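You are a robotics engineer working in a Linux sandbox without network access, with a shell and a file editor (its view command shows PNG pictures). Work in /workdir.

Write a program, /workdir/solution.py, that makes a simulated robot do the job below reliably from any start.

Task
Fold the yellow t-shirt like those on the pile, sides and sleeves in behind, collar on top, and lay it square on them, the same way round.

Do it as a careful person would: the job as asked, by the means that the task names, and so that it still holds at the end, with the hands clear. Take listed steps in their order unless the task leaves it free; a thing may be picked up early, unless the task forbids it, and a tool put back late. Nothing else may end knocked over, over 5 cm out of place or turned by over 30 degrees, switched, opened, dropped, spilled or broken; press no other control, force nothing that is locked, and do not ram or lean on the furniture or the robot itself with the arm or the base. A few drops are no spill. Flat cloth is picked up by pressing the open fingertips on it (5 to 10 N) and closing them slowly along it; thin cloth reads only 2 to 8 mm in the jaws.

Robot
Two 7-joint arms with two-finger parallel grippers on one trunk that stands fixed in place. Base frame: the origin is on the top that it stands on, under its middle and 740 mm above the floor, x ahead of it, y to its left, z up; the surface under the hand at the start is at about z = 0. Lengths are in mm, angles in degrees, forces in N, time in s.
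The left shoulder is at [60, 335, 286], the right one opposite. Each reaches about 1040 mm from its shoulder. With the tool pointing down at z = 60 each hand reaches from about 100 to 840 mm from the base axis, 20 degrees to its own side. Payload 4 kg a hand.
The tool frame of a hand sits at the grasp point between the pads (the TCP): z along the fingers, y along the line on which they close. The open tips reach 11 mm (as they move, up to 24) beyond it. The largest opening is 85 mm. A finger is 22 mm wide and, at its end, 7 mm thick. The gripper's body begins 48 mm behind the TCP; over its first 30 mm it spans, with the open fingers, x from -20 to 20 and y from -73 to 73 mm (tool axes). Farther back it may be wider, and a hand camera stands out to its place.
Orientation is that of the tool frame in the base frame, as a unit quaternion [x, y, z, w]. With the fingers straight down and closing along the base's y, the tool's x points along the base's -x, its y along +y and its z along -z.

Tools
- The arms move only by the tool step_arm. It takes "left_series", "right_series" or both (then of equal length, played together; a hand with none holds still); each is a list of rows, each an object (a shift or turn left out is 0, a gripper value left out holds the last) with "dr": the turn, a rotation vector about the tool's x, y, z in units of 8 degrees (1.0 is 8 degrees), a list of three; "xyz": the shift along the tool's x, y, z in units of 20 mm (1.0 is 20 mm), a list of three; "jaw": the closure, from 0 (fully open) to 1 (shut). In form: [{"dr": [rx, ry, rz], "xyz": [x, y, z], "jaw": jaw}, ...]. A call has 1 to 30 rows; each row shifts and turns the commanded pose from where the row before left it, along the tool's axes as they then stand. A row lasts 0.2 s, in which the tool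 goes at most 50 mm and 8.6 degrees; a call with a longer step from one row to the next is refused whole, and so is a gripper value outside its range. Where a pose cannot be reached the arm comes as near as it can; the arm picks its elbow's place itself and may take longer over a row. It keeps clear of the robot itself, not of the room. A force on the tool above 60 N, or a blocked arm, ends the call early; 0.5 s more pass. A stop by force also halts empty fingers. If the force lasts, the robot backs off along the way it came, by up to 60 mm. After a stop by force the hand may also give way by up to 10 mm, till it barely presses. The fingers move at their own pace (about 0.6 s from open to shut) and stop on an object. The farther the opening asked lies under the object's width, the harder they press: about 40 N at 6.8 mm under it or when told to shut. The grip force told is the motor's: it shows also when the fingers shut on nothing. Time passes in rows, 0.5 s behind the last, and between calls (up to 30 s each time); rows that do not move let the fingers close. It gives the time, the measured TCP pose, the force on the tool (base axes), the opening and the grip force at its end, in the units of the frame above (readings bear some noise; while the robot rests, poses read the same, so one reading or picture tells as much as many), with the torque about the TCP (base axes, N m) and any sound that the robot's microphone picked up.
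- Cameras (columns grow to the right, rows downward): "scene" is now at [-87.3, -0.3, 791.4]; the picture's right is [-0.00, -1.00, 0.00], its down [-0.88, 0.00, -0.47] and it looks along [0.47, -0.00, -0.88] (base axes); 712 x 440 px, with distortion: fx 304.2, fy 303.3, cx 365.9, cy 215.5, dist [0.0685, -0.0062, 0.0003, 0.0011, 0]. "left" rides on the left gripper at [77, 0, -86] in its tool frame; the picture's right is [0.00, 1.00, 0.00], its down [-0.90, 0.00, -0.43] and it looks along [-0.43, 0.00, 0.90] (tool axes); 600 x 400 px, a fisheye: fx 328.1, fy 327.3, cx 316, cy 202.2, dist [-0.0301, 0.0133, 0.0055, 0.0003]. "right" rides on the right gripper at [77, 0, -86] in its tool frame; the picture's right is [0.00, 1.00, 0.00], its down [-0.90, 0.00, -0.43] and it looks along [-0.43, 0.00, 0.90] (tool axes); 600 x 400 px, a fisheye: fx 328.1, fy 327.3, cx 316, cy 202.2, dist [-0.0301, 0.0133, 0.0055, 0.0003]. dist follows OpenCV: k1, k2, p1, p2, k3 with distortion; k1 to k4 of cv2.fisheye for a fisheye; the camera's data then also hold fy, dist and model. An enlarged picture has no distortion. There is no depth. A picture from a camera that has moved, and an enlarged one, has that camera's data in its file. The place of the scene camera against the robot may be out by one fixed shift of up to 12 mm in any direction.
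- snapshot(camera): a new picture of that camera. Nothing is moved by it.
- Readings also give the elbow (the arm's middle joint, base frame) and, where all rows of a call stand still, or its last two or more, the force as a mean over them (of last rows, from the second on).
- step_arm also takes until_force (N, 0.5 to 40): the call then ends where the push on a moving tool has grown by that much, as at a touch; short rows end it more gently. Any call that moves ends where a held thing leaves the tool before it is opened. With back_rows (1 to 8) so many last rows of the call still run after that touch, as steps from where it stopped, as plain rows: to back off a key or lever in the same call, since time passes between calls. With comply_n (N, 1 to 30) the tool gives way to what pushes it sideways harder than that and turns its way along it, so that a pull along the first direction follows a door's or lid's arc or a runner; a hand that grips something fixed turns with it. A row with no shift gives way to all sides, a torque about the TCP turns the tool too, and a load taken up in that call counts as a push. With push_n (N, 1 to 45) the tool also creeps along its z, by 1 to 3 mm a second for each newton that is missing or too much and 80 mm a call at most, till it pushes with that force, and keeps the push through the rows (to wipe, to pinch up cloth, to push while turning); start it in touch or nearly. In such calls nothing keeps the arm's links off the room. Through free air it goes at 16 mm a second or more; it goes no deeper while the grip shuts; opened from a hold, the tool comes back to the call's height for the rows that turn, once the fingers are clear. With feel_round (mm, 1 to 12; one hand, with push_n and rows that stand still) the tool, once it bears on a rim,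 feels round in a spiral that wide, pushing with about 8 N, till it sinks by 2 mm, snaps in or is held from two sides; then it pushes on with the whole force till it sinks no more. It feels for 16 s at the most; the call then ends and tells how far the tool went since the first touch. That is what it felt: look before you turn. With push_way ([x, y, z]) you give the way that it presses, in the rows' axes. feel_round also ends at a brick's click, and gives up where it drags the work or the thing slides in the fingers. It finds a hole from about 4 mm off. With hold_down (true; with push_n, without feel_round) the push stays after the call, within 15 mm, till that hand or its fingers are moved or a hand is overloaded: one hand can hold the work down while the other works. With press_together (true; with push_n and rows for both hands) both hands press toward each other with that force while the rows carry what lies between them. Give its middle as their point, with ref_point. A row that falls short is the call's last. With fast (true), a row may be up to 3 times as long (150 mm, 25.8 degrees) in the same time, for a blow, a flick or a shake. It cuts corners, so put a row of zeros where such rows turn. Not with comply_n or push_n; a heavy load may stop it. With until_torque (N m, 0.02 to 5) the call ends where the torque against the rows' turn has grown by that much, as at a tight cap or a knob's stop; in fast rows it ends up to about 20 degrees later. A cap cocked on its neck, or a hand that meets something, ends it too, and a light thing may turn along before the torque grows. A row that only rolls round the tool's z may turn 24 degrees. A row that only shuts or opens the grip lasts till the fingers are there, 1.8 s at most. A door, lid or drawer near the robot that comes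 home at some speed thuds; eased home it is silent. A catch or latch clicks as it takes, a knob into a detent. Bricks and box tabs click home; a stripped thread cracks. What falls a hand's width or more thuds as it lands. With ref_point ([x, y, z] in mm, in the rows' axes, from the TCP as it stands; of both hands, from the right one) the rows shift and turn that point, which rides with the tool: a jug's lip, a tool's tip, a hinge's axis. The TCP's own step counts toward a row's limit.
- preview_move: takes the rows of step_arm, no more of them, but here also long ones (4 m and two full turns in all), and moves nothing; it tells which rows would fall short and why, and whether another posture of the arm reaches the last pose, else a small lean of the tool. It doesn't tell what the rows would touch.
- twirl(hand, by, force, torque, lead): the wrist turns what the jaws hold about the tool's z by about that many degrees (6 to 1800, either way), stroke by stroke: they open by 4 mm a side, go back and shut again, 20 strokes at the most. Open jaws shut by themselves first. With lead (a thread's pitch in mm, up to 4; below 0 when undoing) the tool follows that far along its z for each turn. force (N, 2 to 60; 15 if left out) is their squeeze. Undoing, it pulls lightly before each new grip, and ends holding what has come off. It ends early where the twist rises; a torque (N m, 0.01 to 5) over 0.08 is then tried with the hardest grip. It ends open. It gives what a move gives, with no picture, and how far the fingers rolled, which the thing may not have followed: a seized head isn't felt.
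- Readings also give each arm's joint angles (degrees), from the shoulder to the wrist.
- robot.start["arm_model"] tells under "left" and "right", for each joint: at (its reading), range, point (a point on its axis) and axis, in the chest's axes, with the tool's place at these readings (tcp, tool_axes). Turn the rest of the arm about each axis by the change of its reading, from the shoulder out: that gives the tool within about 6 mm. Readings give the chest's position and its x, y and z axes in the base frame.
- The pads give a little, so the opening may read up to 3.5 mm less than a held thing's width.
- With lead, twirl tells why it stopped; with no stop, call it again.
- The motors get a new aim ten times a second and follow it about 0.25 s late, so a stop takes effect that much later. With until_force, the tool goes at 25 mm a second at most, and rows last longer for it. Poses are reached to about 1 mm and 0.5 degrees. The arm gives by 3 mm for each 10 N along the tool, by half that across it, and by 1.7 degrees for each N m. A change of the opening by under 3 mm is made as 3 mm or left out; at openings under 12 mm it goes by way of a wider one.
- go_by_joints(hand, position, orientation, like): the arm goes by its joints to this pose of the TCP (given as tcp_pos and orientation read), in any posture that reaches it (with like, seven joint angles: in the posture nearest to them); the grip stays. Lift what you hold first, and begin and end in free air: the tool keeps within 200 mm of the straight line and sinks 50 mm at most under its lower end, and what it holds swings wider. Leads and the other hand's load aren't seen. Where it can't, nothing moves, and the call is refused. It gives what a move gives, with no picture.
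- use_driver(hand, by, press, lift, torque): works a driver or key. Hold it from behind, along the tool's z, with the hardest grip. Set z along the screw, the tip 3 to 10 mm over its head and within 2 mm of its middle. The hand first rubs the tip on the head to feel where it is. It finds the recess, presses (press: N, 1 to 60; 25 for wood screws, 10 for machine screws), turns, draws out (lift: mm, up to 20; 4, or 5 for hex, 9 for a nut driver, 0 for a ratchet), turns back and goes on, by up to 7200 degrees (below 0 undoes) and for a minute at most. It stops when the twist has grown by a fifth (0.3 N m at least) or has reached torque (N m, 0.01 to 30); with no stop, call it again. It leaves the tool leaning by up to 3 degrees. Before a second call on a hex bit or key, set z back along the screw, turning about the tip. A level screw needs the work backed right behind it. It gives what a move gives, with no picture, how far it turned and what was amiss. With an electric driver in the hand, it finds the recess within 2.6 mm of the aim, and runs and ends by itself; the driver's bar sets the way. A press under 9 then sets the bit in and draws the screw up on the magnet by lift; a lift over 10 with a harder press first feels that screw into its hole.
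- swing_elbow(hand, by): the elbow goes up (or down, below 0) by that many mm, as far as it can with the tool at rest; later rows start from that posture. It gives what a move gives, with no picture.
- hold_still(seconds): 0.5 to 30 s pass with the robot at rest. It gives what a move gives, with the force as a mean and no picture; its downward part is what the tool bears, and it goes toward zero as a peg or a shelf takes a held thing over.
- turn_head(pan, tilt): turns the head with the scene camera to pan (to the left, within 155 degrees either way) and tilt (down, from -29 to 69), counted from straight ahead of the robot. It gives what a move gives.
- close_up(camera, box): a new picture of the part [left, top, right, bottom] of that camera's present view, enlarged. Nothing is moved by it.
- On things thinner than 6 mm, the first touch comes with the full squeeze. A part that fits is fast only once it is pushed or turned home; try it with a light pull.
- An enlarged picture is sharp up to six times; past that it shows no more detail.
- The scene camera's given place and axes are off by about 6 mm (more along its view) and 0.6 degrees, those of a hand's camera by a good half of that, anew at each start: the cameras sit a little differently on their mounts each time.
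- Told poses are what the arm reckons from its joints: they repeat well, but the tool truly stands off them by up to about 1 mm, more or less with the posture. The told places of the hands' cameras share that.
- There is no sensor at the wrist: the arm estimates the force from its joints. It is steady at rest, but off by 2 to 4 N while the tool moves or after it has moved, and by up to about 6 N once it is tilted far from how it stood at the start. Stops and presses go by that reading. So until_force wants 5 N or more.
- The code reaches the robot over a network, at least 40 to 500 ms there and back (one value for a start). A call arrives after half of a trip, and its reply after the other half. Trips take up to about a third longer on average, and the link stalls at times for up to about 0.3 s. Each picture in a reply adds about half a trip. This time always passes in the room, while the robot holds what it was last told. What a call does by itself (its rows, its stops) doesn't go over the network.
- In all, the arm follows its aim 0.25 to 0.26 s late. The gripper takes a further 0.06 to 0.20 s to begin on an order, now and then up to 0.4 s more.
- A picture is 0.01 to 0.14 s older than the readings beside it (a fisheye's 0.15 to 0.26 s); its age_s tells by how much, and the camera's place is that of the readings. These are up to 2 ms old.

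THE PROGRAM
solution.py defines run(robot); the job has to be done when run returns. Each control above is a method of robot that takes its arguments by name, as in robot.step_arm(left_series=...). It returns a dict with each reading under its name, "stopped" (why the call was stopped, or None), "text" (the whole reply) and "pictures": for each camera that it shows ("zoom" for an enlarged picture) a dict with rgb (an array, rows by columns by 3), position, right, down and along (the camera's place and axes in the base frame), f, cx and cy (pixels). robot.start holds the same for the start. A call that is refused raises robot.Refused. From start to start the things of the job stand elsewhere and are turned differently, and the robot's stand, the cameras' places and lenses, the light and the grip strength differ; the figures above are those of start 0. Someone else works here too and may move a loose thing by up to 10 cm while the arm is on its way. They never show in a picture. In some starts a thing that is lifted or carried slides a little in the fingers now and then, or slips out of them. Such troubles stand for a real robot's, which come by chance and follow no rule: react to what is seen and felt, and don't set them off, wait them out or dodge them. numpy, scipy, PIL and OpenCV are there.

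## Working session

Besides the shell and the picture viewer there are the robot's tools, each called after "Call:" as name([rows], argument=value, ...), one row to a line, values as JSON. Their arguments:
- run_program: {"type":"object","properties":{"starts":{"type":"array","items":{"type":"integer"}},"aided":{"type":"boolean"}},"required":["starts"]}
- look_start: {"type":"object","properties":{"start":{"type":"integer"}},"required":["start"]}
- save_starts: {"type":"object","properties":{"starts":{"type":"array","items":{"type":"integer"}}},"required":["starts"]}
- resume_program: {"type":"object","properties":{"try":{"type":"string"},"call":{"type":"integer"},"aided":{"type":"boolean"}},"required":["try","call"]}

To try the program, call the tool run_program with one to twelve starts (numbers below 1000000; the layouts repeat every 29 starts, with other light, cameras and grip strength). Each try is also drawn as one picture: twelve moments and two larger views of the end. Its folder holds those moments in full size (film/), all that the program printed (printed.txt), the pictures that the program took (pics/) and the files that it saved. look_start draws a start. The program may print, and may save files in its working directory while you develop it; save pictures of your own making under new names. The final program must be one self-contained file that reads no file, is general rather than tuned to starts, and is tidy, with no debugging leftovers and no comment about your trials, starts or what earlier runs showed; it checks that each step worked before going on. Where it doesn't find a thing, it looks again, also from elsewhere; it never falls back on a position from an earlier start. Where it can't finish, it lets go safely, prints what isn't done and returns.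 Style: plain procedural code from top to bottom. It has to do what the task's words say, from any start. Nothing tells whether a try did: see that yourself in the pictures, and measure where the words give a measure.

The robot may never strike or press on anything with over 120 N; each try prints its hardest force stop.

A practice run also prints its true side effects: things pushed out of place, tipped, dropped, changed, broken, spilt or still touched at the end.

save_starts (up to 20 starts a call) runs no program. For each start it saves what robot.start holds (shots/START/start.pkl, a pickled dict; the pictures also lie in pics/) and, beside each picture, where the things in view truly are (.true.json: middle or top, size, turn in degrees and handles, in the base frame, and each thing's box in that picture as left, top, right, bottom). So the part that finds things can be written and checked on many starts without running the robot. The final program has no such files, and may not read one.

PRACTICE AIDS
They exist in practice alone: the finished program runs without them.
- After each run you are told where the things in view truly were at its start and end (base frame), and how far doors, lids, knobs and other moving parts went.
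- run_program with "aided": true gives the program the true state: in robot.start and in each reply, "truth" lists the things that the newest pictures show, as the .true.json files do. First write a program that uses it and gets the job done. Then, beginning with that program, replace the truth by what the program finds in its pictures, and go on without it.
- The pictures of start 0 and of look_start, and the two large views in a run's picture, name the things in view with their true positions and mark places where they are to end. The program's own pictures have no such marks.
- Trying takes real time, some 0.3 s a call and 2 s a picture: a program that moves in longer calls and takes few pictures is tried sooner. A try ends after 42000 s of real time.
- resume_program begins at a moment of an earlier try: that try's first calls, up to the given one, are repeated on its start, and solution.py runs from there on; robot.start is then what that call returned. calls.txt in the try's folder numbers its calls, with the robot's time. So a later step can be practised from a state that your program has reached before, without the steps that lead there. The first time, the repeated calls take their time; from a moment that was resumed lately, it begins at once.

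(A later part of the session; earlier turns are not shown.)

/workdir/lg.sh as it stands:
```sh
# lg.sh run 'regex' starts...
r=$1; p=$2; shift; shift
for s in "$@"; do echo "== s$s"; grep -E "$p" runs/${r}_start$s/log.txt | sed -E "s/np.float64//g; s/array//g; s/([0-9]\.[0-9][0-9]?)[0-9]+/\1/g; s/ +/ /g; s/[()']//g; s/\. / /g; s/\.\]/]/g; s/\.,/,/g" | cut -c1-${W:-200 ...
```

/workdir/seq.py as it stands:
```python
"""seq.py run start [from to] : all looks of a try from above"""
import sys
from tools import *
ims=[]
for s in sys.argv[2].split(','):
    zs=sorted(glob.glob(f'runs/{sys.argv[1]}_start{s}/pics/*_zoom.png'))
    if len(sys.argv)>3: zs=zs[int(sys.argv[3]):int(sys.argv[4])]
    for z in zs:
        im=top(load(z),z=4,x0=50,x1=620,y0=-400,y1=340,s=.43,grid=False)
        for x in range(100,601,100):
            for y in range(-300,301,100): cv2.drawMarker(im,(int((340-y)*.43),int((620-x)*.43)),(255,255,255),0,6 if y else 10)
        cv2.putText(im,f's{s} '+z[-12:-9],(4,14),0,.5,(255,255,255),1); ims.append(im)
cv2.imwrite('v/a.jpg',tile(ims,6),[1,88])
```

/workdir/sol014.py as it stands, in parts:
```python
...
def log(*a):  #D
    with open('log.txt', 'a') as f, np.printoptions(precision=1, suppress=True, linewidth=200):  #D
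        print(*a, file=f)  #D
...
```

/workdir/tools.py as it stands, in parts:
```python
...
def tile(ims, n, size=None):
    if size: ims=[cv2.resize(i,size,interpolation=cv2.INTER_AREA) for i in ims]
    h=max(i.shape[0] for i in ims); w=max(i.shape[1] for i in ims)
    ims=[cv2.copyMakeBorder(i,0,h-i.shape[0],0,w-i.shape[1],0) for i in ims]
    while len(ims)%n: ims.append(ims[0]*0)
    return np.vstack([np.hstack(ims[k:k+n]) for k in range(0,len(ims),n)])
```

View /workdir/v/a.jpg

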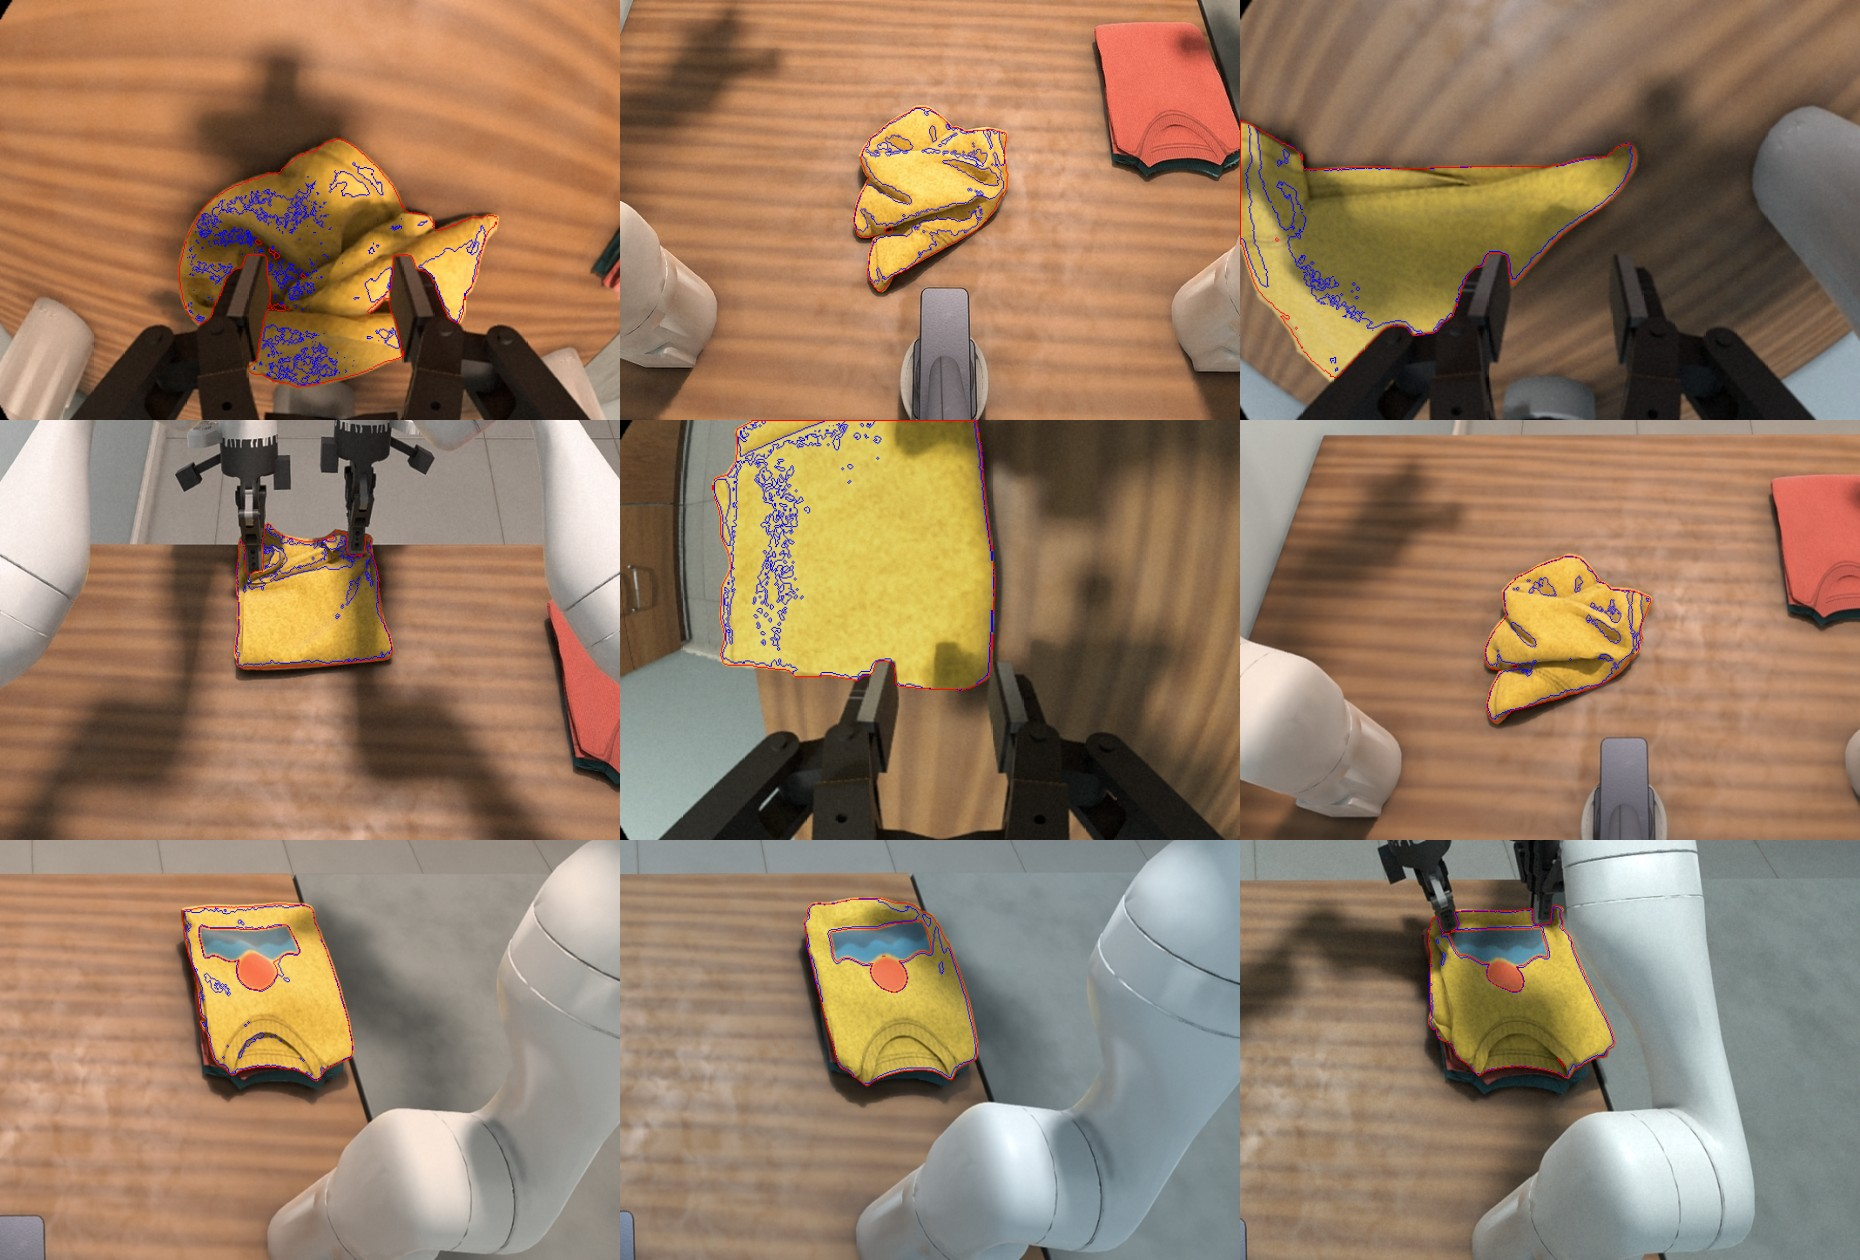

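```bash
cd /workdir; for s in 53 54 55 56 57 58 60 61 62 63; do echo == $s; grep -B4 -A4 -E "OFF" runs/014_start$s/log.txt | grep -v -E "option|edges|  pile" | sed -E "s/np.float64//g; s/array//g; s/ +/ /g" | cut -c1-520; done | head -120
```

```text
== 53
== 54
== 55
chosen hem {'left': ([ 138.8, -274.8, 25. , -56.8, -5.5, 8.4]), 'right': ([ 395.9, -164.7, 25. , 113.2, -0. , 0. ])} {'left': (-170.0), 'right': (0.0)}
 POST left -31.0
 OFF 73 8 None t: 892.9 | left_tcp_pos: [173.7, -212.0, 122.2] | left_orientation: [0.901, -0.428, -0.065, -0.042] | left_wrist_force: [-0.2, 0.0, 0.0] | left_wrist_torque: [0.16, -0.19, -0.05] | left_finger_gap: 40.3 | left_gripper_force: 0.0 | left_joint angles: [70.3, 49.4, -12.9, 66.8, 6.9, 72.9, -31.3] | left_elbow: [172.0, 32.0, 559.9] | left hand out of reach, approached as far as the arm can: row 13 (row 13: the arm would
TROUBLE a hand fell short of its aim
[end] t=892.9 real=12772 stop=
 left [174, -212, 122, -51, -5, 8] F [-0.2, 0.0, 0.0] gap 40.3 elb [172, 32, 560] J [70, 49, -13, 67, 7, 73, -31]
 right [401, -180, 114, 105, 0, 0] F [-1.0, -1.1, -0.7] gap 40.3 elb [306, -409, 618] J [-16, 39, -58, 115, 43, 51, 39]
== 56
== 57
== 58
chosen hem {'left': ([ 162.1, -216.5, 25. , -47.3, -3.4, 3.7]), 'right': ([377.4, -50.4, 25. , 127.7, -0. , 0. ])} {'left': (-175.00000000000003), 'right': (-2.842170943040401e-14)}
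 OFF 23 2 None t: 183.3 | left_tcp_pos: [175.0, -197.9, 109.8] | left_orientation: [0.922, -0.384, -0.037, -0.017] | left_wrist_force: [0.1, -0.8, -1.4] | left_wrist_torque: [0.22, 0.03, -0.07] | left_finger_gap: 40.0 | left_gripper_force: 0.0 | left_joint angles: [69.6, 45.5, -12.5, 77.2, 7.3, 62.2, -37.2] | left_elbow: [170.0, 52.0, 581.9] | left hand out of reach, approached as far as the arm can: row 16 (row 16: the arm would
 register left [-1. 3.] 0.95 0.0
 register right [ 1. -5.] 0.99 0.0
[pressed] t=185.1 real=3011 stop=
 left [160, -212, 24, -47, -3, 4] F [0.5, 1.9, 5.6] gap 40.4 elb [169, 10, 536] J [72, 54, -12, 78, 9, 54, -38]
--
 right [493, -157, 37, 5, 0, 0] F [1.7, -1.7, -1.9] gap 2.3 elb [322, -230, 599] J [22, 42, 1, 102, 0, 36, -16]
[over] t=342.4 real=5675 stop=
 left [181, -36, 38, 5, 0, 0] F [-0.6, 1.1, 0.3] gap 4.0 elb [119, 93, 628] J [77, 35, 8, 118, -10, 27, -67]
 right [477, 19, 34, 5, 3, -35] F [-0.2, -2.3, 3.1] gap 2.3 elb [274, -1, 438] J [58, 69, 14, 52, 11, 86, -48]
 OFF 106 14 None t: 345.9 | left_tcp_pos: [176.8, -5.8, 56.6] | left_orientation: [0.999, 0.043, 0.0, 0.001] | left_wrist_force: [0.9, 0.9, -1.8] | left_wrist_torque: [-0.14, 0.11, -0.1] | left_finger_gap: 30.0 | left_gripper_force: 0.0 | left_joint angles: [107.4, 39.9, 53.0, 124.2, -50.9, 41.3, -24.1] | left_elbow: [-14.0, 66.1, 605.1] | left hand out of reach, approached as far as the arm can: row 5 (row 5: the arm would meet th
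 RAISE right
 RAISE left
[clear] t=357.3 real=5887 stop=
 left [470, 270, 260, 0, 0, 0] F [0.7, -0.5, -1.2] gap 50.1 elb [181, 304, 688] J [15, 17, 9, 95, -3, 68, -5]
== 60
== 61
== 62
chosen hem {'left': ([ 149.6, -254.5, 25. , -36.5, -16.1, 11.9]), 'right': ([364.2, -51. , 25. , 133.5, -0. , 0. ])} {'left': (-170.0), 'right': (0.0)}
 register left [-1. 4.] 0.93 0.0
 register right [6. 2.] 0.99 0.0
 OFF 68 0 None t: 249.9 | left_tcp_pos: [150.4, -253.9, 75.7] | left_orientation: [0.935, -0.307, -0.167, -0.055] | left_wrist_force: [-2.1, 0.0, -0.2] | left_wrist_torque: [0.1, -0.32, -0.17] | left_finger_gap: 40.0 | left_gripper_force: 0.1 | left_joint angles: [70.4, 64.1, -12.4, 46.5, -2.0, 85.4, -40.6] | left_elbow: [192.2, -24.2, 471.1] | right_tcp_pos: [367.4, -51.1, 91.0] | right_orientation: [0.396, 0.918, -0.001, -0.001] | 
TROUBLE a hand fell short of its aim
[end] t=249.9 real=3305 stop=
 left [150, -254, 76, -36, -16, 12] F [-2.1, 0.0, -0.2] gap 40.0 elb [192, -24, 471] J [70, 64, -12, 46, -2, 85, -41]
 right [367, -51, 91, 133, 0, 0] F [-0.9, -0.4, 1.0] gap 40.0 elb [189, -145, 641] J [57, 32, 21, 110, -17, 41, 108]
 POST left -3.0
 OFF 98 8 None t: 253.7 | left_tcp_pos: [150.3, -253.6, 104.1] | left_orientation: [0.936, -0.308, -0.162, -0.056] | left_wrist_force: [-0.2, 0.2, 0.7] | left_wrist_torque: [-0.13, -0.17, -0.1] | left_finger_gap: 49.9 | left_gripper_force: 0.1 | left_joint angles: [70.8, 62.1, -12.3, 45.4, -2.0, 88.2, -41.4] | left_elbow: [188.0, -19.1, 484.0] | left hand out of reach, approached as far as the arm can: row 6 (row 6: the arm would
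 RAISE left
 POST left -5.0
 OFF 17 3 None t: 260.9 | left_tcp_pos: [148.1, -251.9, 146.7] | left_orientation: [0.944, -0.311, -0.105, -0.035] | left_wrist_force: [-1.5, -0.9, -0.2] | left_wrist_torque: [0.15, -0.27, -0.16] | left_finger_gap: 49.9 | left_gripper_force: 0.1 | left_joint angles: [72.7, 53.9, -11.0, 52.9, 0.3, 83.0, -43.6] | left_elbow: [166.1, 8.0, 534.9] | left hand out of reach, approached as far as the arm can: row 2 (row 2: the arm would 
[clear] t=264.6 real=3355 stop=
 left [469, 270, 260, 0, 0, 0] F [-1.4, -0.4, -1.0] gap 49.9 elb [181, 305, 688] J [14, 17, 8, 95, -3, 68, -5]
 right [470, -400, 260, 0, 0, 0] F [-0.2, 0.9, -0.7] gap 49.9 elb [183, -346, 688] J [-5, 17, 7, 95, -2, 68, 12]
--
chosen hem {'left': ([ 138.5, -251.4, 25. , -52.6, -6.1, 7.9]), 'right': ([ 370.5, -131.2, 25. , 117.4, -0. , 0. ])} {'left': (-170.00000000000003), 'right': (-2.842170943040401e-14)}
 POST left -16.0
 OFF 626 117 stopped in row 1 (left hand): the arm was blocked (upper arm on something outside); the commanded pose is now the measured one t: 564.6 | left_tcp_pos: [470.1, 257.0, 259.6] | left_orientation: [1.0, -0.003, -0.002, 0.0] | left_wrist_force: [0.0, 0.7, -1.7] | left_wrist_torque: [-0.07, -0.05, 0.01] | left_finger_gap: 50.5 | left_gripper_force: 0.1 | left_joint angles: [-11.0, 20.0, -28.5, 93.8, 10.0, 68.9, -19.5] | left_elbow: [197.0, 363.0, 682.0] | right_tcp_pos: [470.2, -399.8, 259.4] | right_orient
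TROUBLE stopped in row 1 (left hand): the arm was blocked (upper arm on something outside); the commanded pose is now the measured one
[end] t=564.6 real=7470 stop=stopped in row 1 (left hand): the arm was blocked (upper arm
 left [470, 257, 260, 0, 0, 0] F [0.0, 0.7, -1.7] gap 50.5 elb [197, 363, 682] J [-11, 20, -28, 94, 10, 69, -20]
 right [470, -400, 259, 0, 0, 0] F [-1.1, 1.0, 0.6] gap 50.5 elb [185, -345, 688] J [-4, 17, 8, 95, -2, 68, 13]
--
chosen hem {'left': ([ 170.1, -256.3, 25. , -54.6, -0. , 0. ]), 'right': ([ 413.2, -113.5, 25. , 120.4, -0. , 0. ])} {'left': (-175.0), 'right': (1.4210854715202004e-14)}
 OFF 27 2 None t: 626.4 | left_tcp_pos: [181.6, -233.0, 111.6] | left_orientation: [0.898, -0.44, 0.001, 0.002] | left_wrist_force: [-1.0, -0.9, -0.2] | left_wrist_torque: [0.18, -0.33, -0.01] | left_finger_gap: 40.0 | left_gripper_force: 0.1 | left_joint angles: [71.1, 46.8, -12.6, 73.7, 10.4, 60.3, -32.7] | left_elbow: [164.0, 42.0, 575.2] | left hand out of reach, approached as far as the arm can: row 15 (row 15: the arm would
TROUBLE a hand fell short of its aim
[end] t=626.4 real=7998 stop=
 left [182, -233, 112, -52, 0, 0] F [-1.0, -0.9, -0.2] gap 40.0 elb [164, 42, 575] J [71, 47, -13, 74, 10, 60, -33]
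 right [413, -114, 102, 120, 0, 0] F [-0.7, -0.7, 0.3] gap 40.0 elb [287, -289, 638] J [12, 34, -28, 109, 23, 44, 68]
--
chosen hem {'left': ([ 167.9, -238.2, 25. , -55.5, -2.8, 4.1]), 'right': ([ 401.3, -106.1, 25. , 119.5, -0. , 0. ])} {'left': (-174.99999999999997), 'right': (2.842170943040401e-14)}
 OFF 29 3 None t: 686.2 | left_tcp_pos: [180.2, -210.8, 112.1] | left_orientation: [0.895, -0.444, -0.034, -0.02] | left_wrist_force: [0.1, 0.6, -3.0] | left_wrist_torque: [0.14, -0.09, -0.01] | left_finger_gap: 40.3 | left_gripper_force: 0.1 | left_joint angles: [69.2, 47.3, -14.1, 73.1, 9.4, 64.9, -30.8] | left_elbow: [174.2, 44.1, 572.2] | left hand out of reach, approached as far as the arm can: row 15 (row 15: the arm would 
TROUBLE a hand fell short of its aim
[end] t=686.2 real=8537 stop=
 left [180, -211, 112, -53, -2, 4] F [0.1, 0.6, -3.0] gap 40.3 elb [174, 44, 572] J [69, 47, -14, 73, 9, 65, -31]
 right [401, -107, 102, 120, 0, 0] F [-0.7, -1.1, 1.2] gap 40.3 elb [285, -289, 639] J [12, 33, -30, 110, 24, 44, 64]
== 63
```

```bash
cd /workdir; W=150 sh lg.sh 014 'chosen|seams|TROUBLE' 53 54 56 57 58 60 61 63 | sed -E 's/\{left: \[([-0-9.]+),? ([-0-9.]+).*right: \[ ?([-0-9.]+),? ([-0-9.]+).*/L \1 \2 R \3 \4/' | cut -c1-120; python seq.py 014 53,54,56,57 0 6
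```

```text
== s53
chosen ends L 172.8 131.4 R 291.4 -74
chosen side {left: [ 468.9, 173.8, 25 , -113.6, -0 , -0 ], right: [179.6, 122.4, 25 , -18 , 0 , -0 ]} {left: -90.0, righ
chosen hem L 481.1 216.5 R 214.7 148.9
 seams 1 [0 3] [5.7 4.9]
== s54
chosen ends L 111.8 184.2 R 247.7 1
chosen side {left: [ 408.2, 202.7, 25 , -111.2, -0 , -0 ], right: [141.9, 146.6, 25 , -36.2, -8.1, 5.9]} {left: -90.0, r
chosen hem L 438.3 207.1 R 154.1 190.7
 seams -3 [-31 -34] [4.9 5 ]
chosen side {left: [ 419.6, 255.8, 25 , -107.9, -0 , -0 ], right: [132.8, 163 , 25 , -37.6, -7.9, 6.1]} {left: -90.0, ri
chosen ends {left: [162 , 206.4, 25 , -46.6, -13.7, 14.5], right: [ 456.1, -119.3, 25 , 138 , -0 , 0 ]} {left: -89.99, r
chosen hem {left: [ 224.9, -166.5, 25 , -47.6, -0 , 0 ], right: [428.5, -10.7, 25 , 127.4, -0 , 0 ]} {left: -174.99, rig
chosen hem L 395.4 185.3 R 137.7 151.5
 seams -1 [ -3 -13] [5.4 5.3]
== s56
chosen ends L 145.5 178.1 R 222.8 -46.3
chosen side {left: [ 427 , 193.3, 25 , -112.2, -0 , -0 ], right: [142.1, 152.6, 25 , -31.6, -8.5, 5.2]} {left: -90.0, ri
chosen hem L 435.9 248.3 R 172.6 183.6
 seams 3 [-6 -3] [4.5 4.6]
== s57
chosen ends L 115.1 201.9 R 215.4 -10
chosen side {left: [ 412.7, 189.5, 25 , -117.3, -0 , -0 ], right: [135.1, 160.5, 25 , -46.2, -6.9, 7.2]} {left: -90.0, r
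chosen hem L 417.8 245.5 R 146.9 189.4
 seams 0 [-15 -17] [4.8 4.7]
chosen side {left: [139.6, -94.6, 25 , 38.3, -7.8, -6.2], right: [ 478 , -138.9, 25 , 114.1, -0 , 0 ]} {left: -90.0, rig
chosen hem L 440.8 222.8 R 165.3 198.7
 seams 8 [-14 21] [5.2 4.1]
chosen side {left: [ 482 , 222 , 25 , -110.3, -0 , -0 ], right: [135.3, 171.2, 25 , -45.1, -7.1, 7.1]} {left: -90.0, rig
chosen hem {left: [ 163.4, -144.9, 25 , 82 , -1.4, -9.9], right: [ 435.7, -183 , 25 , 82 , 0 , 0 ]} {left: 1.42e-14, rig
 seams 1 [8 2] [4.8 4.8]
== s58
chosen ends L 241.8 60.2 R 338.1 -150.8
chosen side {left: [ 433.6, 185.4, 25 , -111.6, -0 , -0 ], right: [149.9, 125.3, 25 , -42 , -3.7, 3.3]} {left: -90.0, ri
chosen hem L 479.2 197.2 R 210.8 151.4
 seams 7 [-18 5] [5.1 4.5]
chosen side {left: [ 499.2, 207.2, 25 , -108.9, -0 , -0 ], right: [162.7, 131.7, 25 , -35.7, -4.1, 2.9]} {left: -90.0, r
chosen ends L 224.3 158.7 R 493.6 -218.8
chosen hem {left: [ 162.1, -216.5, 25 , -47.3, -3.4, 3.7], right: [377.4, -50.4, 25 , 127.7, -0 , 0 ]} {left: -175.00, r
chosen hem {left: [409 , 214.4, 25 , -71.6, 0 , -0 ], right: [158.5, 131.3, 25 , -71.6, -3.2, 9.5]} {left: -1.42e-14, ri
 seams 6 [-32 -30] [4 5.4]
chosen side {left: [ 491.9, 188 , 25 , -116.4, -0 , -0 ], right: [156 , 128 , 25 , -29.7, -4.3, 2.5]} {left: -90.0, righ
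chosen hem {left: [ 209.5, -157.4, 25 , 81.9, 0 , 0 ], right: [ 486.1, -196.8, 25 , 81.9, 0 , 0 ]} {left: 0.0, right: 0.
 seams -1 [23 -8] [3.9 5.3]
== s60
chosen ends {left: [107 , 0.6, 25 , -35.9, -12.1, 8.8], right: [ 274.1, -147.3, 25 , 137.9, -7.4, 6.7]} {left: -90.0, ri
chosen side {left: [ 404 , 197 , 25 , -109.2, -0 , -0 ], right: [147.5, 136.5, 25 , -51.5, -6.2, 7.8]} {left: -90.0, rig
chosen hem L 431.1 211 R 154.1 147.5
 seams 3 [-1 6] [5.3 3.9]
== s61
chosen ends L 223.4 256.4 R 293.4 29.8
chosen side {left: [ 444.4, 254.5, 25 , -112.2, -0 , -0 ], right: [169.1, 213.3, 25 , -50.8, -3.2, 3.9]} {left: -90.0, r
chosen hem L 502.4 238.4 R 214.3 221.8
 seams 15 [-41 -5] [3.3 3.9]
chosen side {left: [ 473.8, 279.3, 25 , -110.3, -0 , -0 ], right: [163.4, 201.8, 25 , -38.8, -3.9, 3.1]} {left: -90.0, r
chosen ends {left: [ 545.9, 202.5, 25 , -134.1, -0 , -0 ], right: [218.6, -95.1, 25 , 38.1, 0 , 0 ]} {left: -90.0, right
chosen ends L 435.2 -15.9 R 196.5 -135.5
chosen ends {left: [ 541.9, 71.9, 25 , -145.2, -0 , -0 ], right: [126.3, -50.8, 25 , 39.7, -3.8, -3.2]} {left: -90.0, ri
chosen ends {left: [ 186.3, -127.3, 25 , 66.8, 0 , 0 ], right: [420.2, -32.2, 25 , 137.4, -0 , 0 ]} {left: -90.0, right:
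chosen ends {left: [ 541.4, 96 , 25 , -136.7, -0 , -0 ], right: [140.7, -65.8, 25 , 31 , 0 , 0 ]} {left: -90.0, right: 9
chosen side {left: [ 467.9, 260.8, 25 , -136.5, -0 , -0 ], right: [200.8, 328.3, 25 , -30.7, 0 , -0 ]} {left: -90.0, rig
chosen hem L 487.2 253.2 R 199.1 211
 seams 13 [-23 9] [5.1 4.1]
== s63
chosen ends L 201.7 116.1 R 238.4 -121
chosen side {left: [ 457.1, 223.2, 25 , -109.1, -0 , -0 ], right: [181.1, 164.5, 25 , -45.8, 0 , -0 ]} {left: -90.0, rig
chosen hem L 489.3 222 R 213.2 152.7
 seams 5 [ 0 16] [5.1 4 ]
```

View /workdir/v/a.jpg

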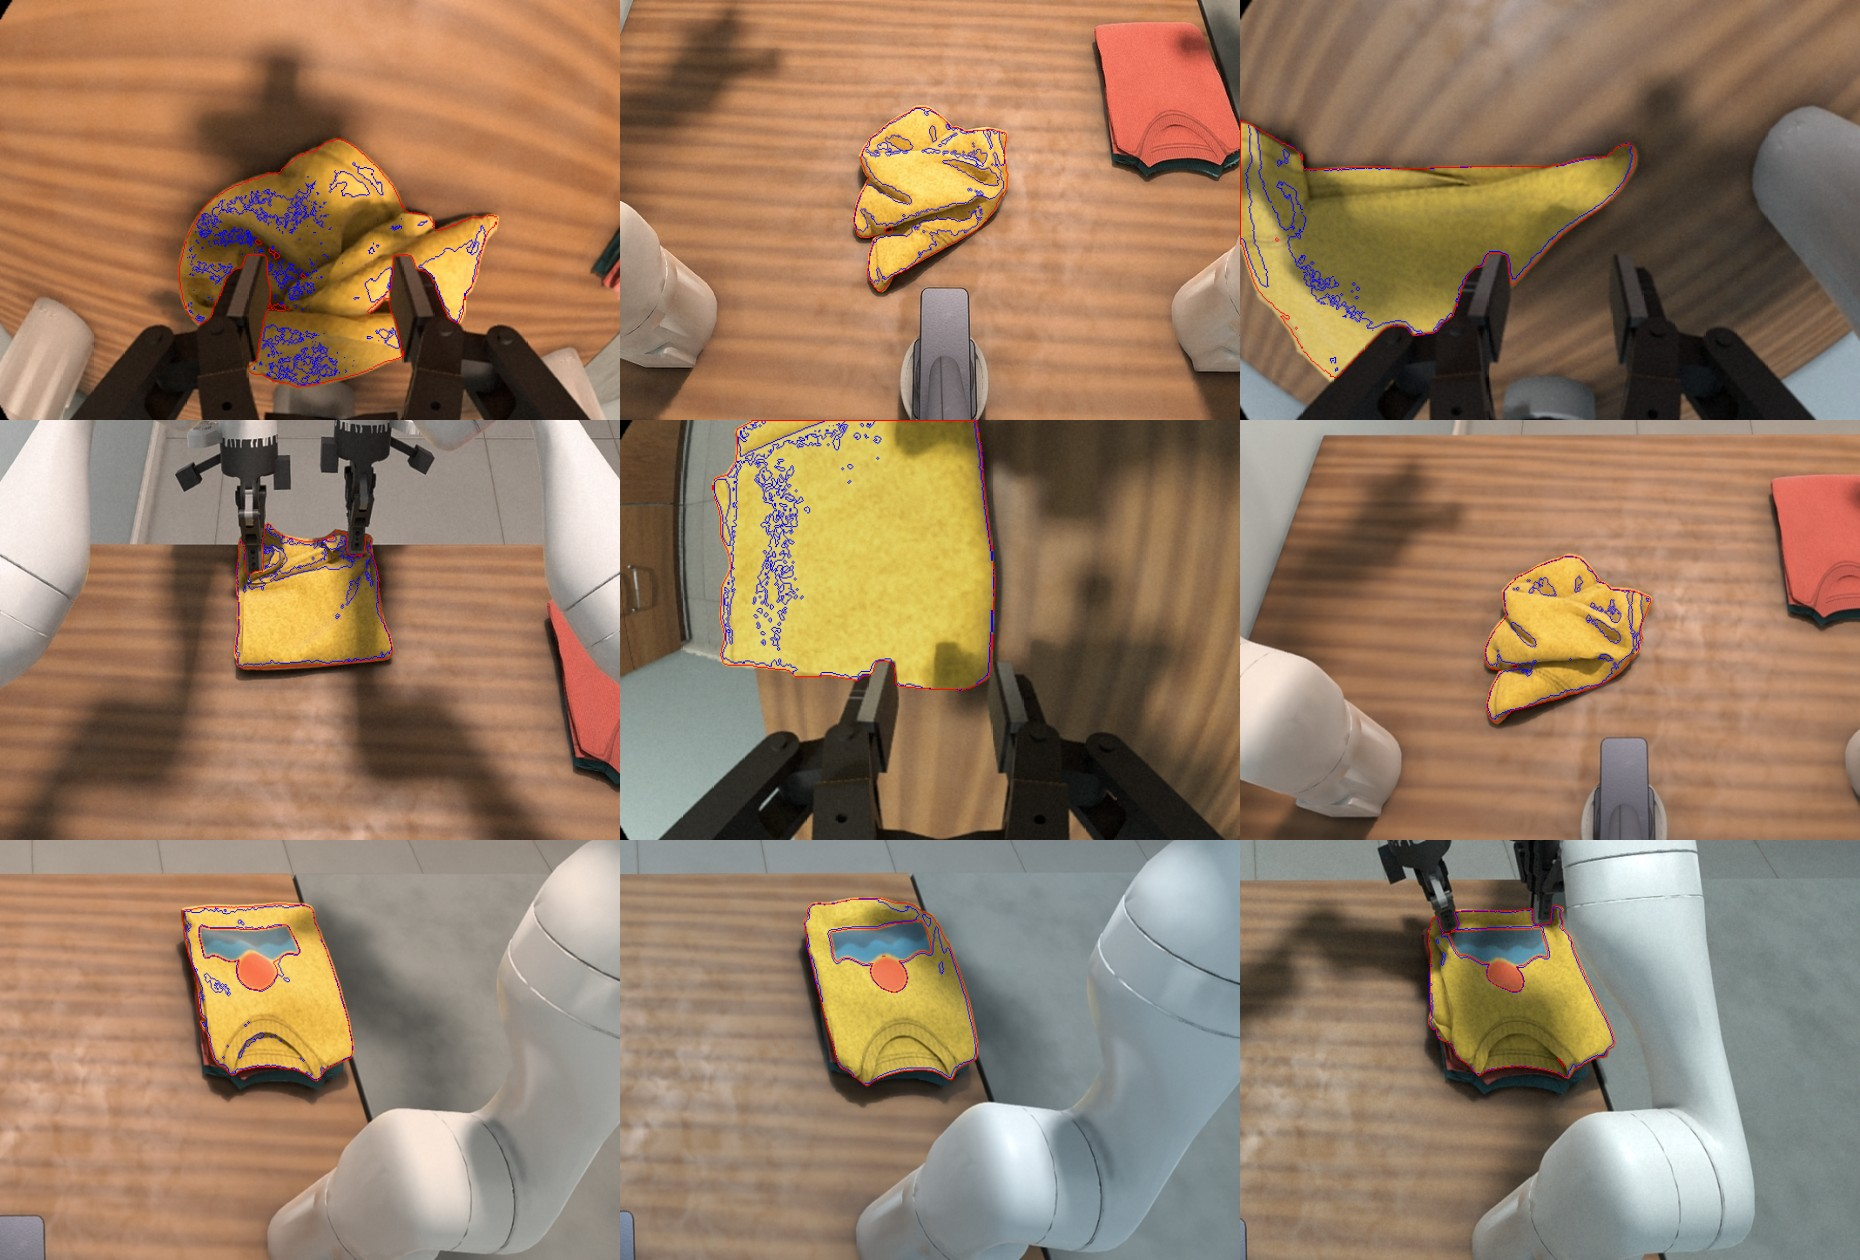

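```bash
cd /workdir; cat > t18.py <<'E'
import glob,re,ast
for d in sorted(glob.glob('runs/014_*')):
    L=open(d+'/log.txt').read().split('\n'); out=[]; last=None
    for l in L:
        if l.startswith('chosen'): last=l.split()[1]; out.append(last)
        elif l.startswith('  edges') and last in('side','hem'):
            e=ast.literal_eval(l[8:]); b=max(e,key=lambda r:r[2]) if e else None
            if b: out.append(f'[{b[2]} len{((b[0][0]-b[1][0])**2+(b[0][1]-b[1][1])**2)**.5:.0f} y{(b[0][1]+b[1][1])/2:.0f}]')
        elif l.startswith('  seams'): out.append(re.search(r'\[[^\]]*\]',l).group(0))
    print(d[-2:],' '.join(out))
E
python t18.py; python seq.py 014 58,60,61,63,55,62 1 4
```

```text
53 ends side [19.1 len281 y192] hem [18.3 len286 y7] [0 3]
54 ends side [5.6 len296 y208] hem [5.8 len291 y28] [-31 -34] side [1.6 len211 y-22] ends hem [11.0 len276 y178] hem [18.5 len289 y36] [ -3 -13]
55 ends side [14.4 len262 y192] hem [16.3 len297 y6] [ 49 -24] side [9.7 len302 y-216] hem [18.0 len273 y22] [ 6 17] [0.8 len160 y-479] ends hem [10.6 len245 y8] side [1.0 len240 y84] ends ends side [0.6 len322 y-177] ends ends side [9.0 len317 y-232] hem [17.1 len279 y-4] [11 23] [5.8 len190 y15] side [9.8 len228 y-111] ends hem
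56 ends side [18.2 len284 y225] hem [18.5 len272 y33] [-6 -3]
57 ends side [16.1 len297 y230] hem [5.0 len220 y27] [-15 -17] side [20.1 len310 y220] hem [20.2 len285 y42] [-14  21] side [14.4 len292 y-176] hem [20.0 len301 y46] [8 2]
58 ends side [5.7 len270 y188] hem [19.4 len261 y7] [-18   5] side [2.8 len268 y-212] ends hem [8.7 len236 y190] hem [5.1 len169 y18] [-32 -30] side [13.4 len247 y-200] hem [19.7 len272 y5] [23 -8]
59 ends ends ends ends ends ends
60 ends side [19.5 len319 y186] hem [19.5 len299 y10] [-1  6]
61 ends side [5.7 len297 y240] hem [5.0 len224 y98] [-41  -5] side [0.8 len264 y-122] ends ends ends ends ends side [5.6 len248 y250] hem [5.0 len253 y88] [-23   9]
62 ends side [5.8 len296 y173] hem [5.0 len241 y30] [-41  -6] side [3.8 len217 y-198] ends hem [11.6 len320 y-154] side [12.9 len311 y-150] hem [5.5 len227 y48] [-18 -41] side [12.4 len222 y72] side [5.8 len309 y182] hem [5.4 len288 y14] [ -8 -30] [3.1 len226 y-32] ends hem [14.1 len285 y-198] side [14.2 len315 y-195] hem [14.0 len304 y-192] side [14.2 len299 y-182] hem
63 ends side [18.1 len312 y199] hem [18.0 len287 y8] [ 0 16]
65 
```

View /workdir/v/a.jpg

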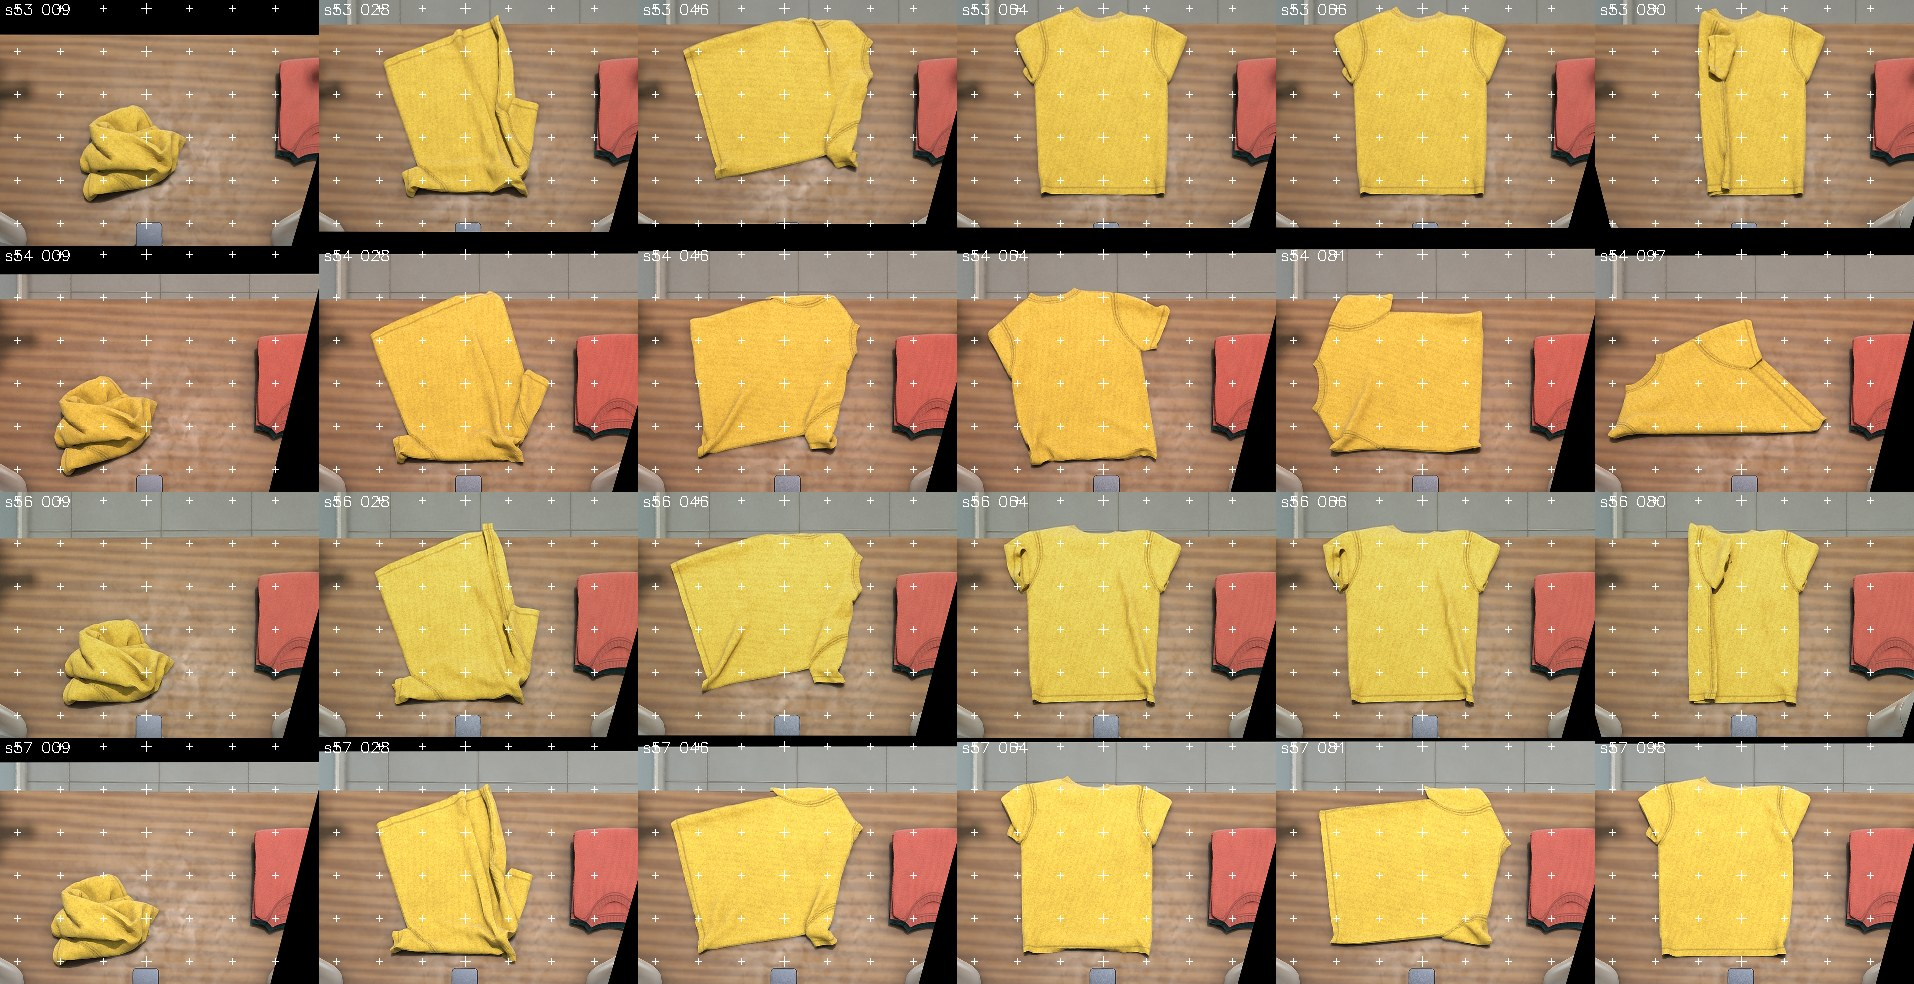

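```bash
cd /workdir; W=170 sh lg.sh 014 '^  pile|TROUBLE|head|^\[up|stacked' 55; ls runs/014_start55/pics | grep scene.png | tail -32 | tr '\n' ' '
```

```text
== s55
 head 0 52
 pile {origin: [ 426.6, -426.1], axis: [-1, -0], width: 178.89, length: 217.98}
 pile {origin: [ 426.9, -427.6], axis: [-1, -0], width: 179.61, length: 218.70}
 pile {origin: [ 426.9, -426.6], axis: [-1, -0], width: 179.62, length: 218.39}
 pile {origin: [ 426.8, -426.1], axis: [-1, -0], width: 179.55, length: 218.18}
 pile {origin: [ 405.9, -427.6], axis: [-1, -0], width: 179.54, length: 217.49}
 pile {origin: [ 406.8, -425.1], axis: [-1, -0], width: 179.55, length: 218.16}
 pile {origin: [ 404.5, -427.6], axis: [-1, -0], width: 179.36, length: 217.84}
[up] t=290.3 real=4488 stop=
 pile {origin: [ 404 , -432.5], axis: [-1, 0], width: 177.91, length: 220.10}
[stacked] t=298.5 real=4770 stop=
TROUBLE spoiled at pile
 pile None
 pile {origin: [ 398.5, -425.7], axis: [-1, -0], width: 179.94, length: 217.41}
TROUBLE the fingers did not catch the cloth
 pile {origin: [ 398.9, -426.8], axis: [-1, -0], width: 179.25, length: 217.94}
 pile {origin: [ 399.2, -426.6], axis: [-1, -0], width: 179.46, length: 218.24}
 pile {origin: [ 399 , -426.8], axis: [-1, -0], width: 179.26, length: 218.15}
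 pile {origin: [ 399 , -426.3], axis: [-1, -0], width: 179.94, length: 218.01}
 pile {origin: [ 398.8, -426.5], axis: [-1, -0], width: 179.46, length: 217.87}
 pile {origin: [ 398.6, -425.9], axis: [-1 , -0.1], width: 179.80, length: 217.23}
 pile {origin: [ 398.8, -426.9], axis: [-1, -0], width: 179.46, length: 217.78}
 pile {origin: [ 399.4, -426.3], axis: [-1, -0], width: 179.95, length: 218.48}
 pile {origin: [ 399.1, -426 ], axis: [-1, -0], width: 178.85, length: 218.08}
[up] t=774.8 real=11134 stop=
 pile {origin: [ 399 , -406.4], axis: [-1, -0], width: 132.00, length: 220.85}
 head -25 52
 pile {origin: [ 396.8, -388.6], axis: [-1 , -0.1], width: 96.88, length: 218.61}
 head 25 52
 pile {origin: [ 395.1, -413.4], axis: [-1 , 0.1], width: 145.70, length: 212.07}
 head 0 66
 pile {origin: [ 395.8, -409.3], axis: [-1, -0], width: 141.01, length: 220.47}
 head -45 60
 pile {origin: [ 392.7, -383.9], axis: [-1 , -0.2], width: 93.85, length: 217.95}
TROUBLE the pile is not to be seen
 head 0 52
 pile {origin: [ 399.2, -425.8], axis: [-1, -0], width: 179.49, length: 217.89}
 pile {origin: [ 398.7, -426.8], axis: [-1, -0], width: 179.94, length: 217.76}
 pile {origin: [ 398.5, -426 ], axis: [-1 , -0.1], width: 179.34, length: 217.09}
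TROUBLE a hand fell short of its aim
284_scene.png 285_scene.png 288_scene.png 298_scene.png 299_scene.png 303_scene.png 313_scene.png 314_scene.png 316_scene.png 319_scene.png 328_scene.png 331_scene.png 340_scene.png 343_scene.png 349_scene.png 355_scene.png 358_scene.png 364_scene.png 366_scene.png 368_scene.png 370_scene.png 372_scene.png 373_scene.png 379_scene.png 380_scene.png 383_scene.png 393_scene.png 394_scene.png 397_scene.png 407_scene.png 408_scene.png 411_scene.png 
```

```bash
cd /workdir; python - <<'E'
from tools import *
d='runs/014_start55/pics/'
z=sorted(glob.glob(d+'*zoom.png'))
fs=[d+'364_scene.png',d+'366_scene.png']
ims=[cv2.imread(f) for f in fs]
cv2.imwrite('v/a.jpg',tile(ims,2),[1,88])
E
grep -A3 '^\[up' runs/014_start55/log.txt | cut -c1-200;  for s in 53 54 56 57 58 60 61 63; do grep -A2 '^\[up' runs/014_start$s/log.txt | cut -c1-200; done
```

```text
[up] t=290.3 real=4488 stop=
     left [437, 80, 307, -87, 6, -11] F [-0.9, -1.0, -0.6] gap 6.5 elb [170, 328, 692] J [4, 16, -32, 92, 2, 64, 52]
     right [444, -51, 307, -87, 4, 11] F [0.6, 0.7, -0.1] gap 7.8 elb [149, -247, 689] J [46, 16, 20, 89, -15, 66, -110]
  pile {'origin': array([ 404. , -432.5]), 'axis': array([-1.,  0.]), 'width': np.float64(177.91550979257497), 'length': np.float64(220.10187331507709)}
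--
[up] t=774.8 real=11134 stop=
     left [434, 113, 307, -80, 6, -7] F [-0.2, -0.3, -0.8] gap 6.8 elb [150, 326, 697] J [6, 13, -26, 95, 3, 64, 48]
     right [468, -25, 307, -80, 4, 6] F [-2.3, 0.1, -0.4] gap 6.5 elb [158, -172, 664] J [60, 26, 40, 79, -21, 76, -100]
  pile {'origin': array([ 399. , -406.4]), 'axis': array([-1., -0.]), 'width': np.float64(132.00353025860244), 'length': np.float64(220.85056393485067)}
[up] t=213.2 real=3302 stop=
     left [479, 76, 305, -85, 6, -11] F [-1.0, 0.0, 0.5] gap 8.0 elb [207, 316, 680] J [8, 21, -27, 85, 4, 66, 51]
     right [482, -47, 305, -85, 4, 14] F [-0.5, 0.6, 1.1] gap 7.2 elb [181, -252, 681] J [35, 20, 10, 85, -15, 66, -105]
[up] t=375.9 real=5312 stop=
     left [434, 94, 303, -84, 5, -2] F [-1.1, 1.6, -1.0] gap 7.2 elb [176, 306, 690] J [14, 17, -24, 90, 9, 70, 44]
     right [447, -45, 303, -84, 4, 8] F [0.3, -0.2, -0.2] gap 7.6 elb [165, -248, 685] J [40, 18, 10, 86, -9, 68, -112]
[up] t=212.2 real=3428 stop=
     left [447, 106, 306, -85, 6, -8] F [1.8, 1.1, -1.3] gap 7.6 elb [171, 332, 692] J [2, 16, -32, 92, 5, 66, 50]
     right [459, -21, 306, -85, 4, 14] F [1.0, 2.5, -2.0] gap 9.2 elb [176, -247, 682] J [38, 20, 8, 85, -13, 66, -111]
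[up] t=375.1 real=5736 stop=
     left [446, 114, 302, -89, 5, -8] F [-2.4, 1.8, 0.1] gap 6.8 elb [165, 326, 693] J [6, 15, -26, 93, 3, 65, 57]
     right [454, -23, 302, -89, 5, 8] F [0.0, 1.6, -0.9] gap 6.4 elb [147, -188, 672] J [61, 23, 38, 84, -20, 71, -109]
[up] t=396.8 real=6519 stop=
     left [476, 86, 304, -88, 6, -8] F [0.4, 0.3, -1.4] gap 7.2 elb [203, 315, 681] J [8, 20, -27, 86, 6, 67, 52]
     right [485, -46, 304, -88, 4, 14] F [0.2, -1.2, -0.4] gap 6.8 elb [186, -252, 680] J [34, 20, 9, 84, -15, 66, -109]
[up] t=211.5 real=3509 stop=
     left [454, 122, 303, -77, 7, -10] F [1.2, -0.2, 1.4] gap 7.2 elb [166, 338, 693] J [-1, 15, -31, 94, 4, 63, 46]
     right [474, -4, 302, -77, 2, 14] F [-0.4, 0.7, -0.3] gap 6.8 elb [192, -228, 672] J [40, 23, 12, 80, -17, 68, -101]
[up] t=494.4 real=8295 stop=
     left [436, 160, 306, -85, 6, -10] F [0.5, 0.1, -0.3] gap 7.6 elb [127, 343, 701] J [-6, 10, -29, 99, -3, 62, 65]
     right [457, 38, 305, -85, 3, 14] F [-1.3, 1.1, -0.9] gap 7.6 elb [177, -198, 668] J [50, 24, 19, 78, -18, 69, -113]
[up] t=253.4 real=3980 stop=
     left [474, 89, 306, -86, 6, -11] F [0.4, 0.4, 0.7] gap 7.3 elb [193, 324, 685] J [5, 19, -28, 88, 3, 65, 54]
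     right [495, -30, 306, -86, 3, 14] F [-0.8, -0.2, -1.0] gap 9.2 elb [198, -241, 673] J [35, 23, 10, 80, -16, 69, -108]
```

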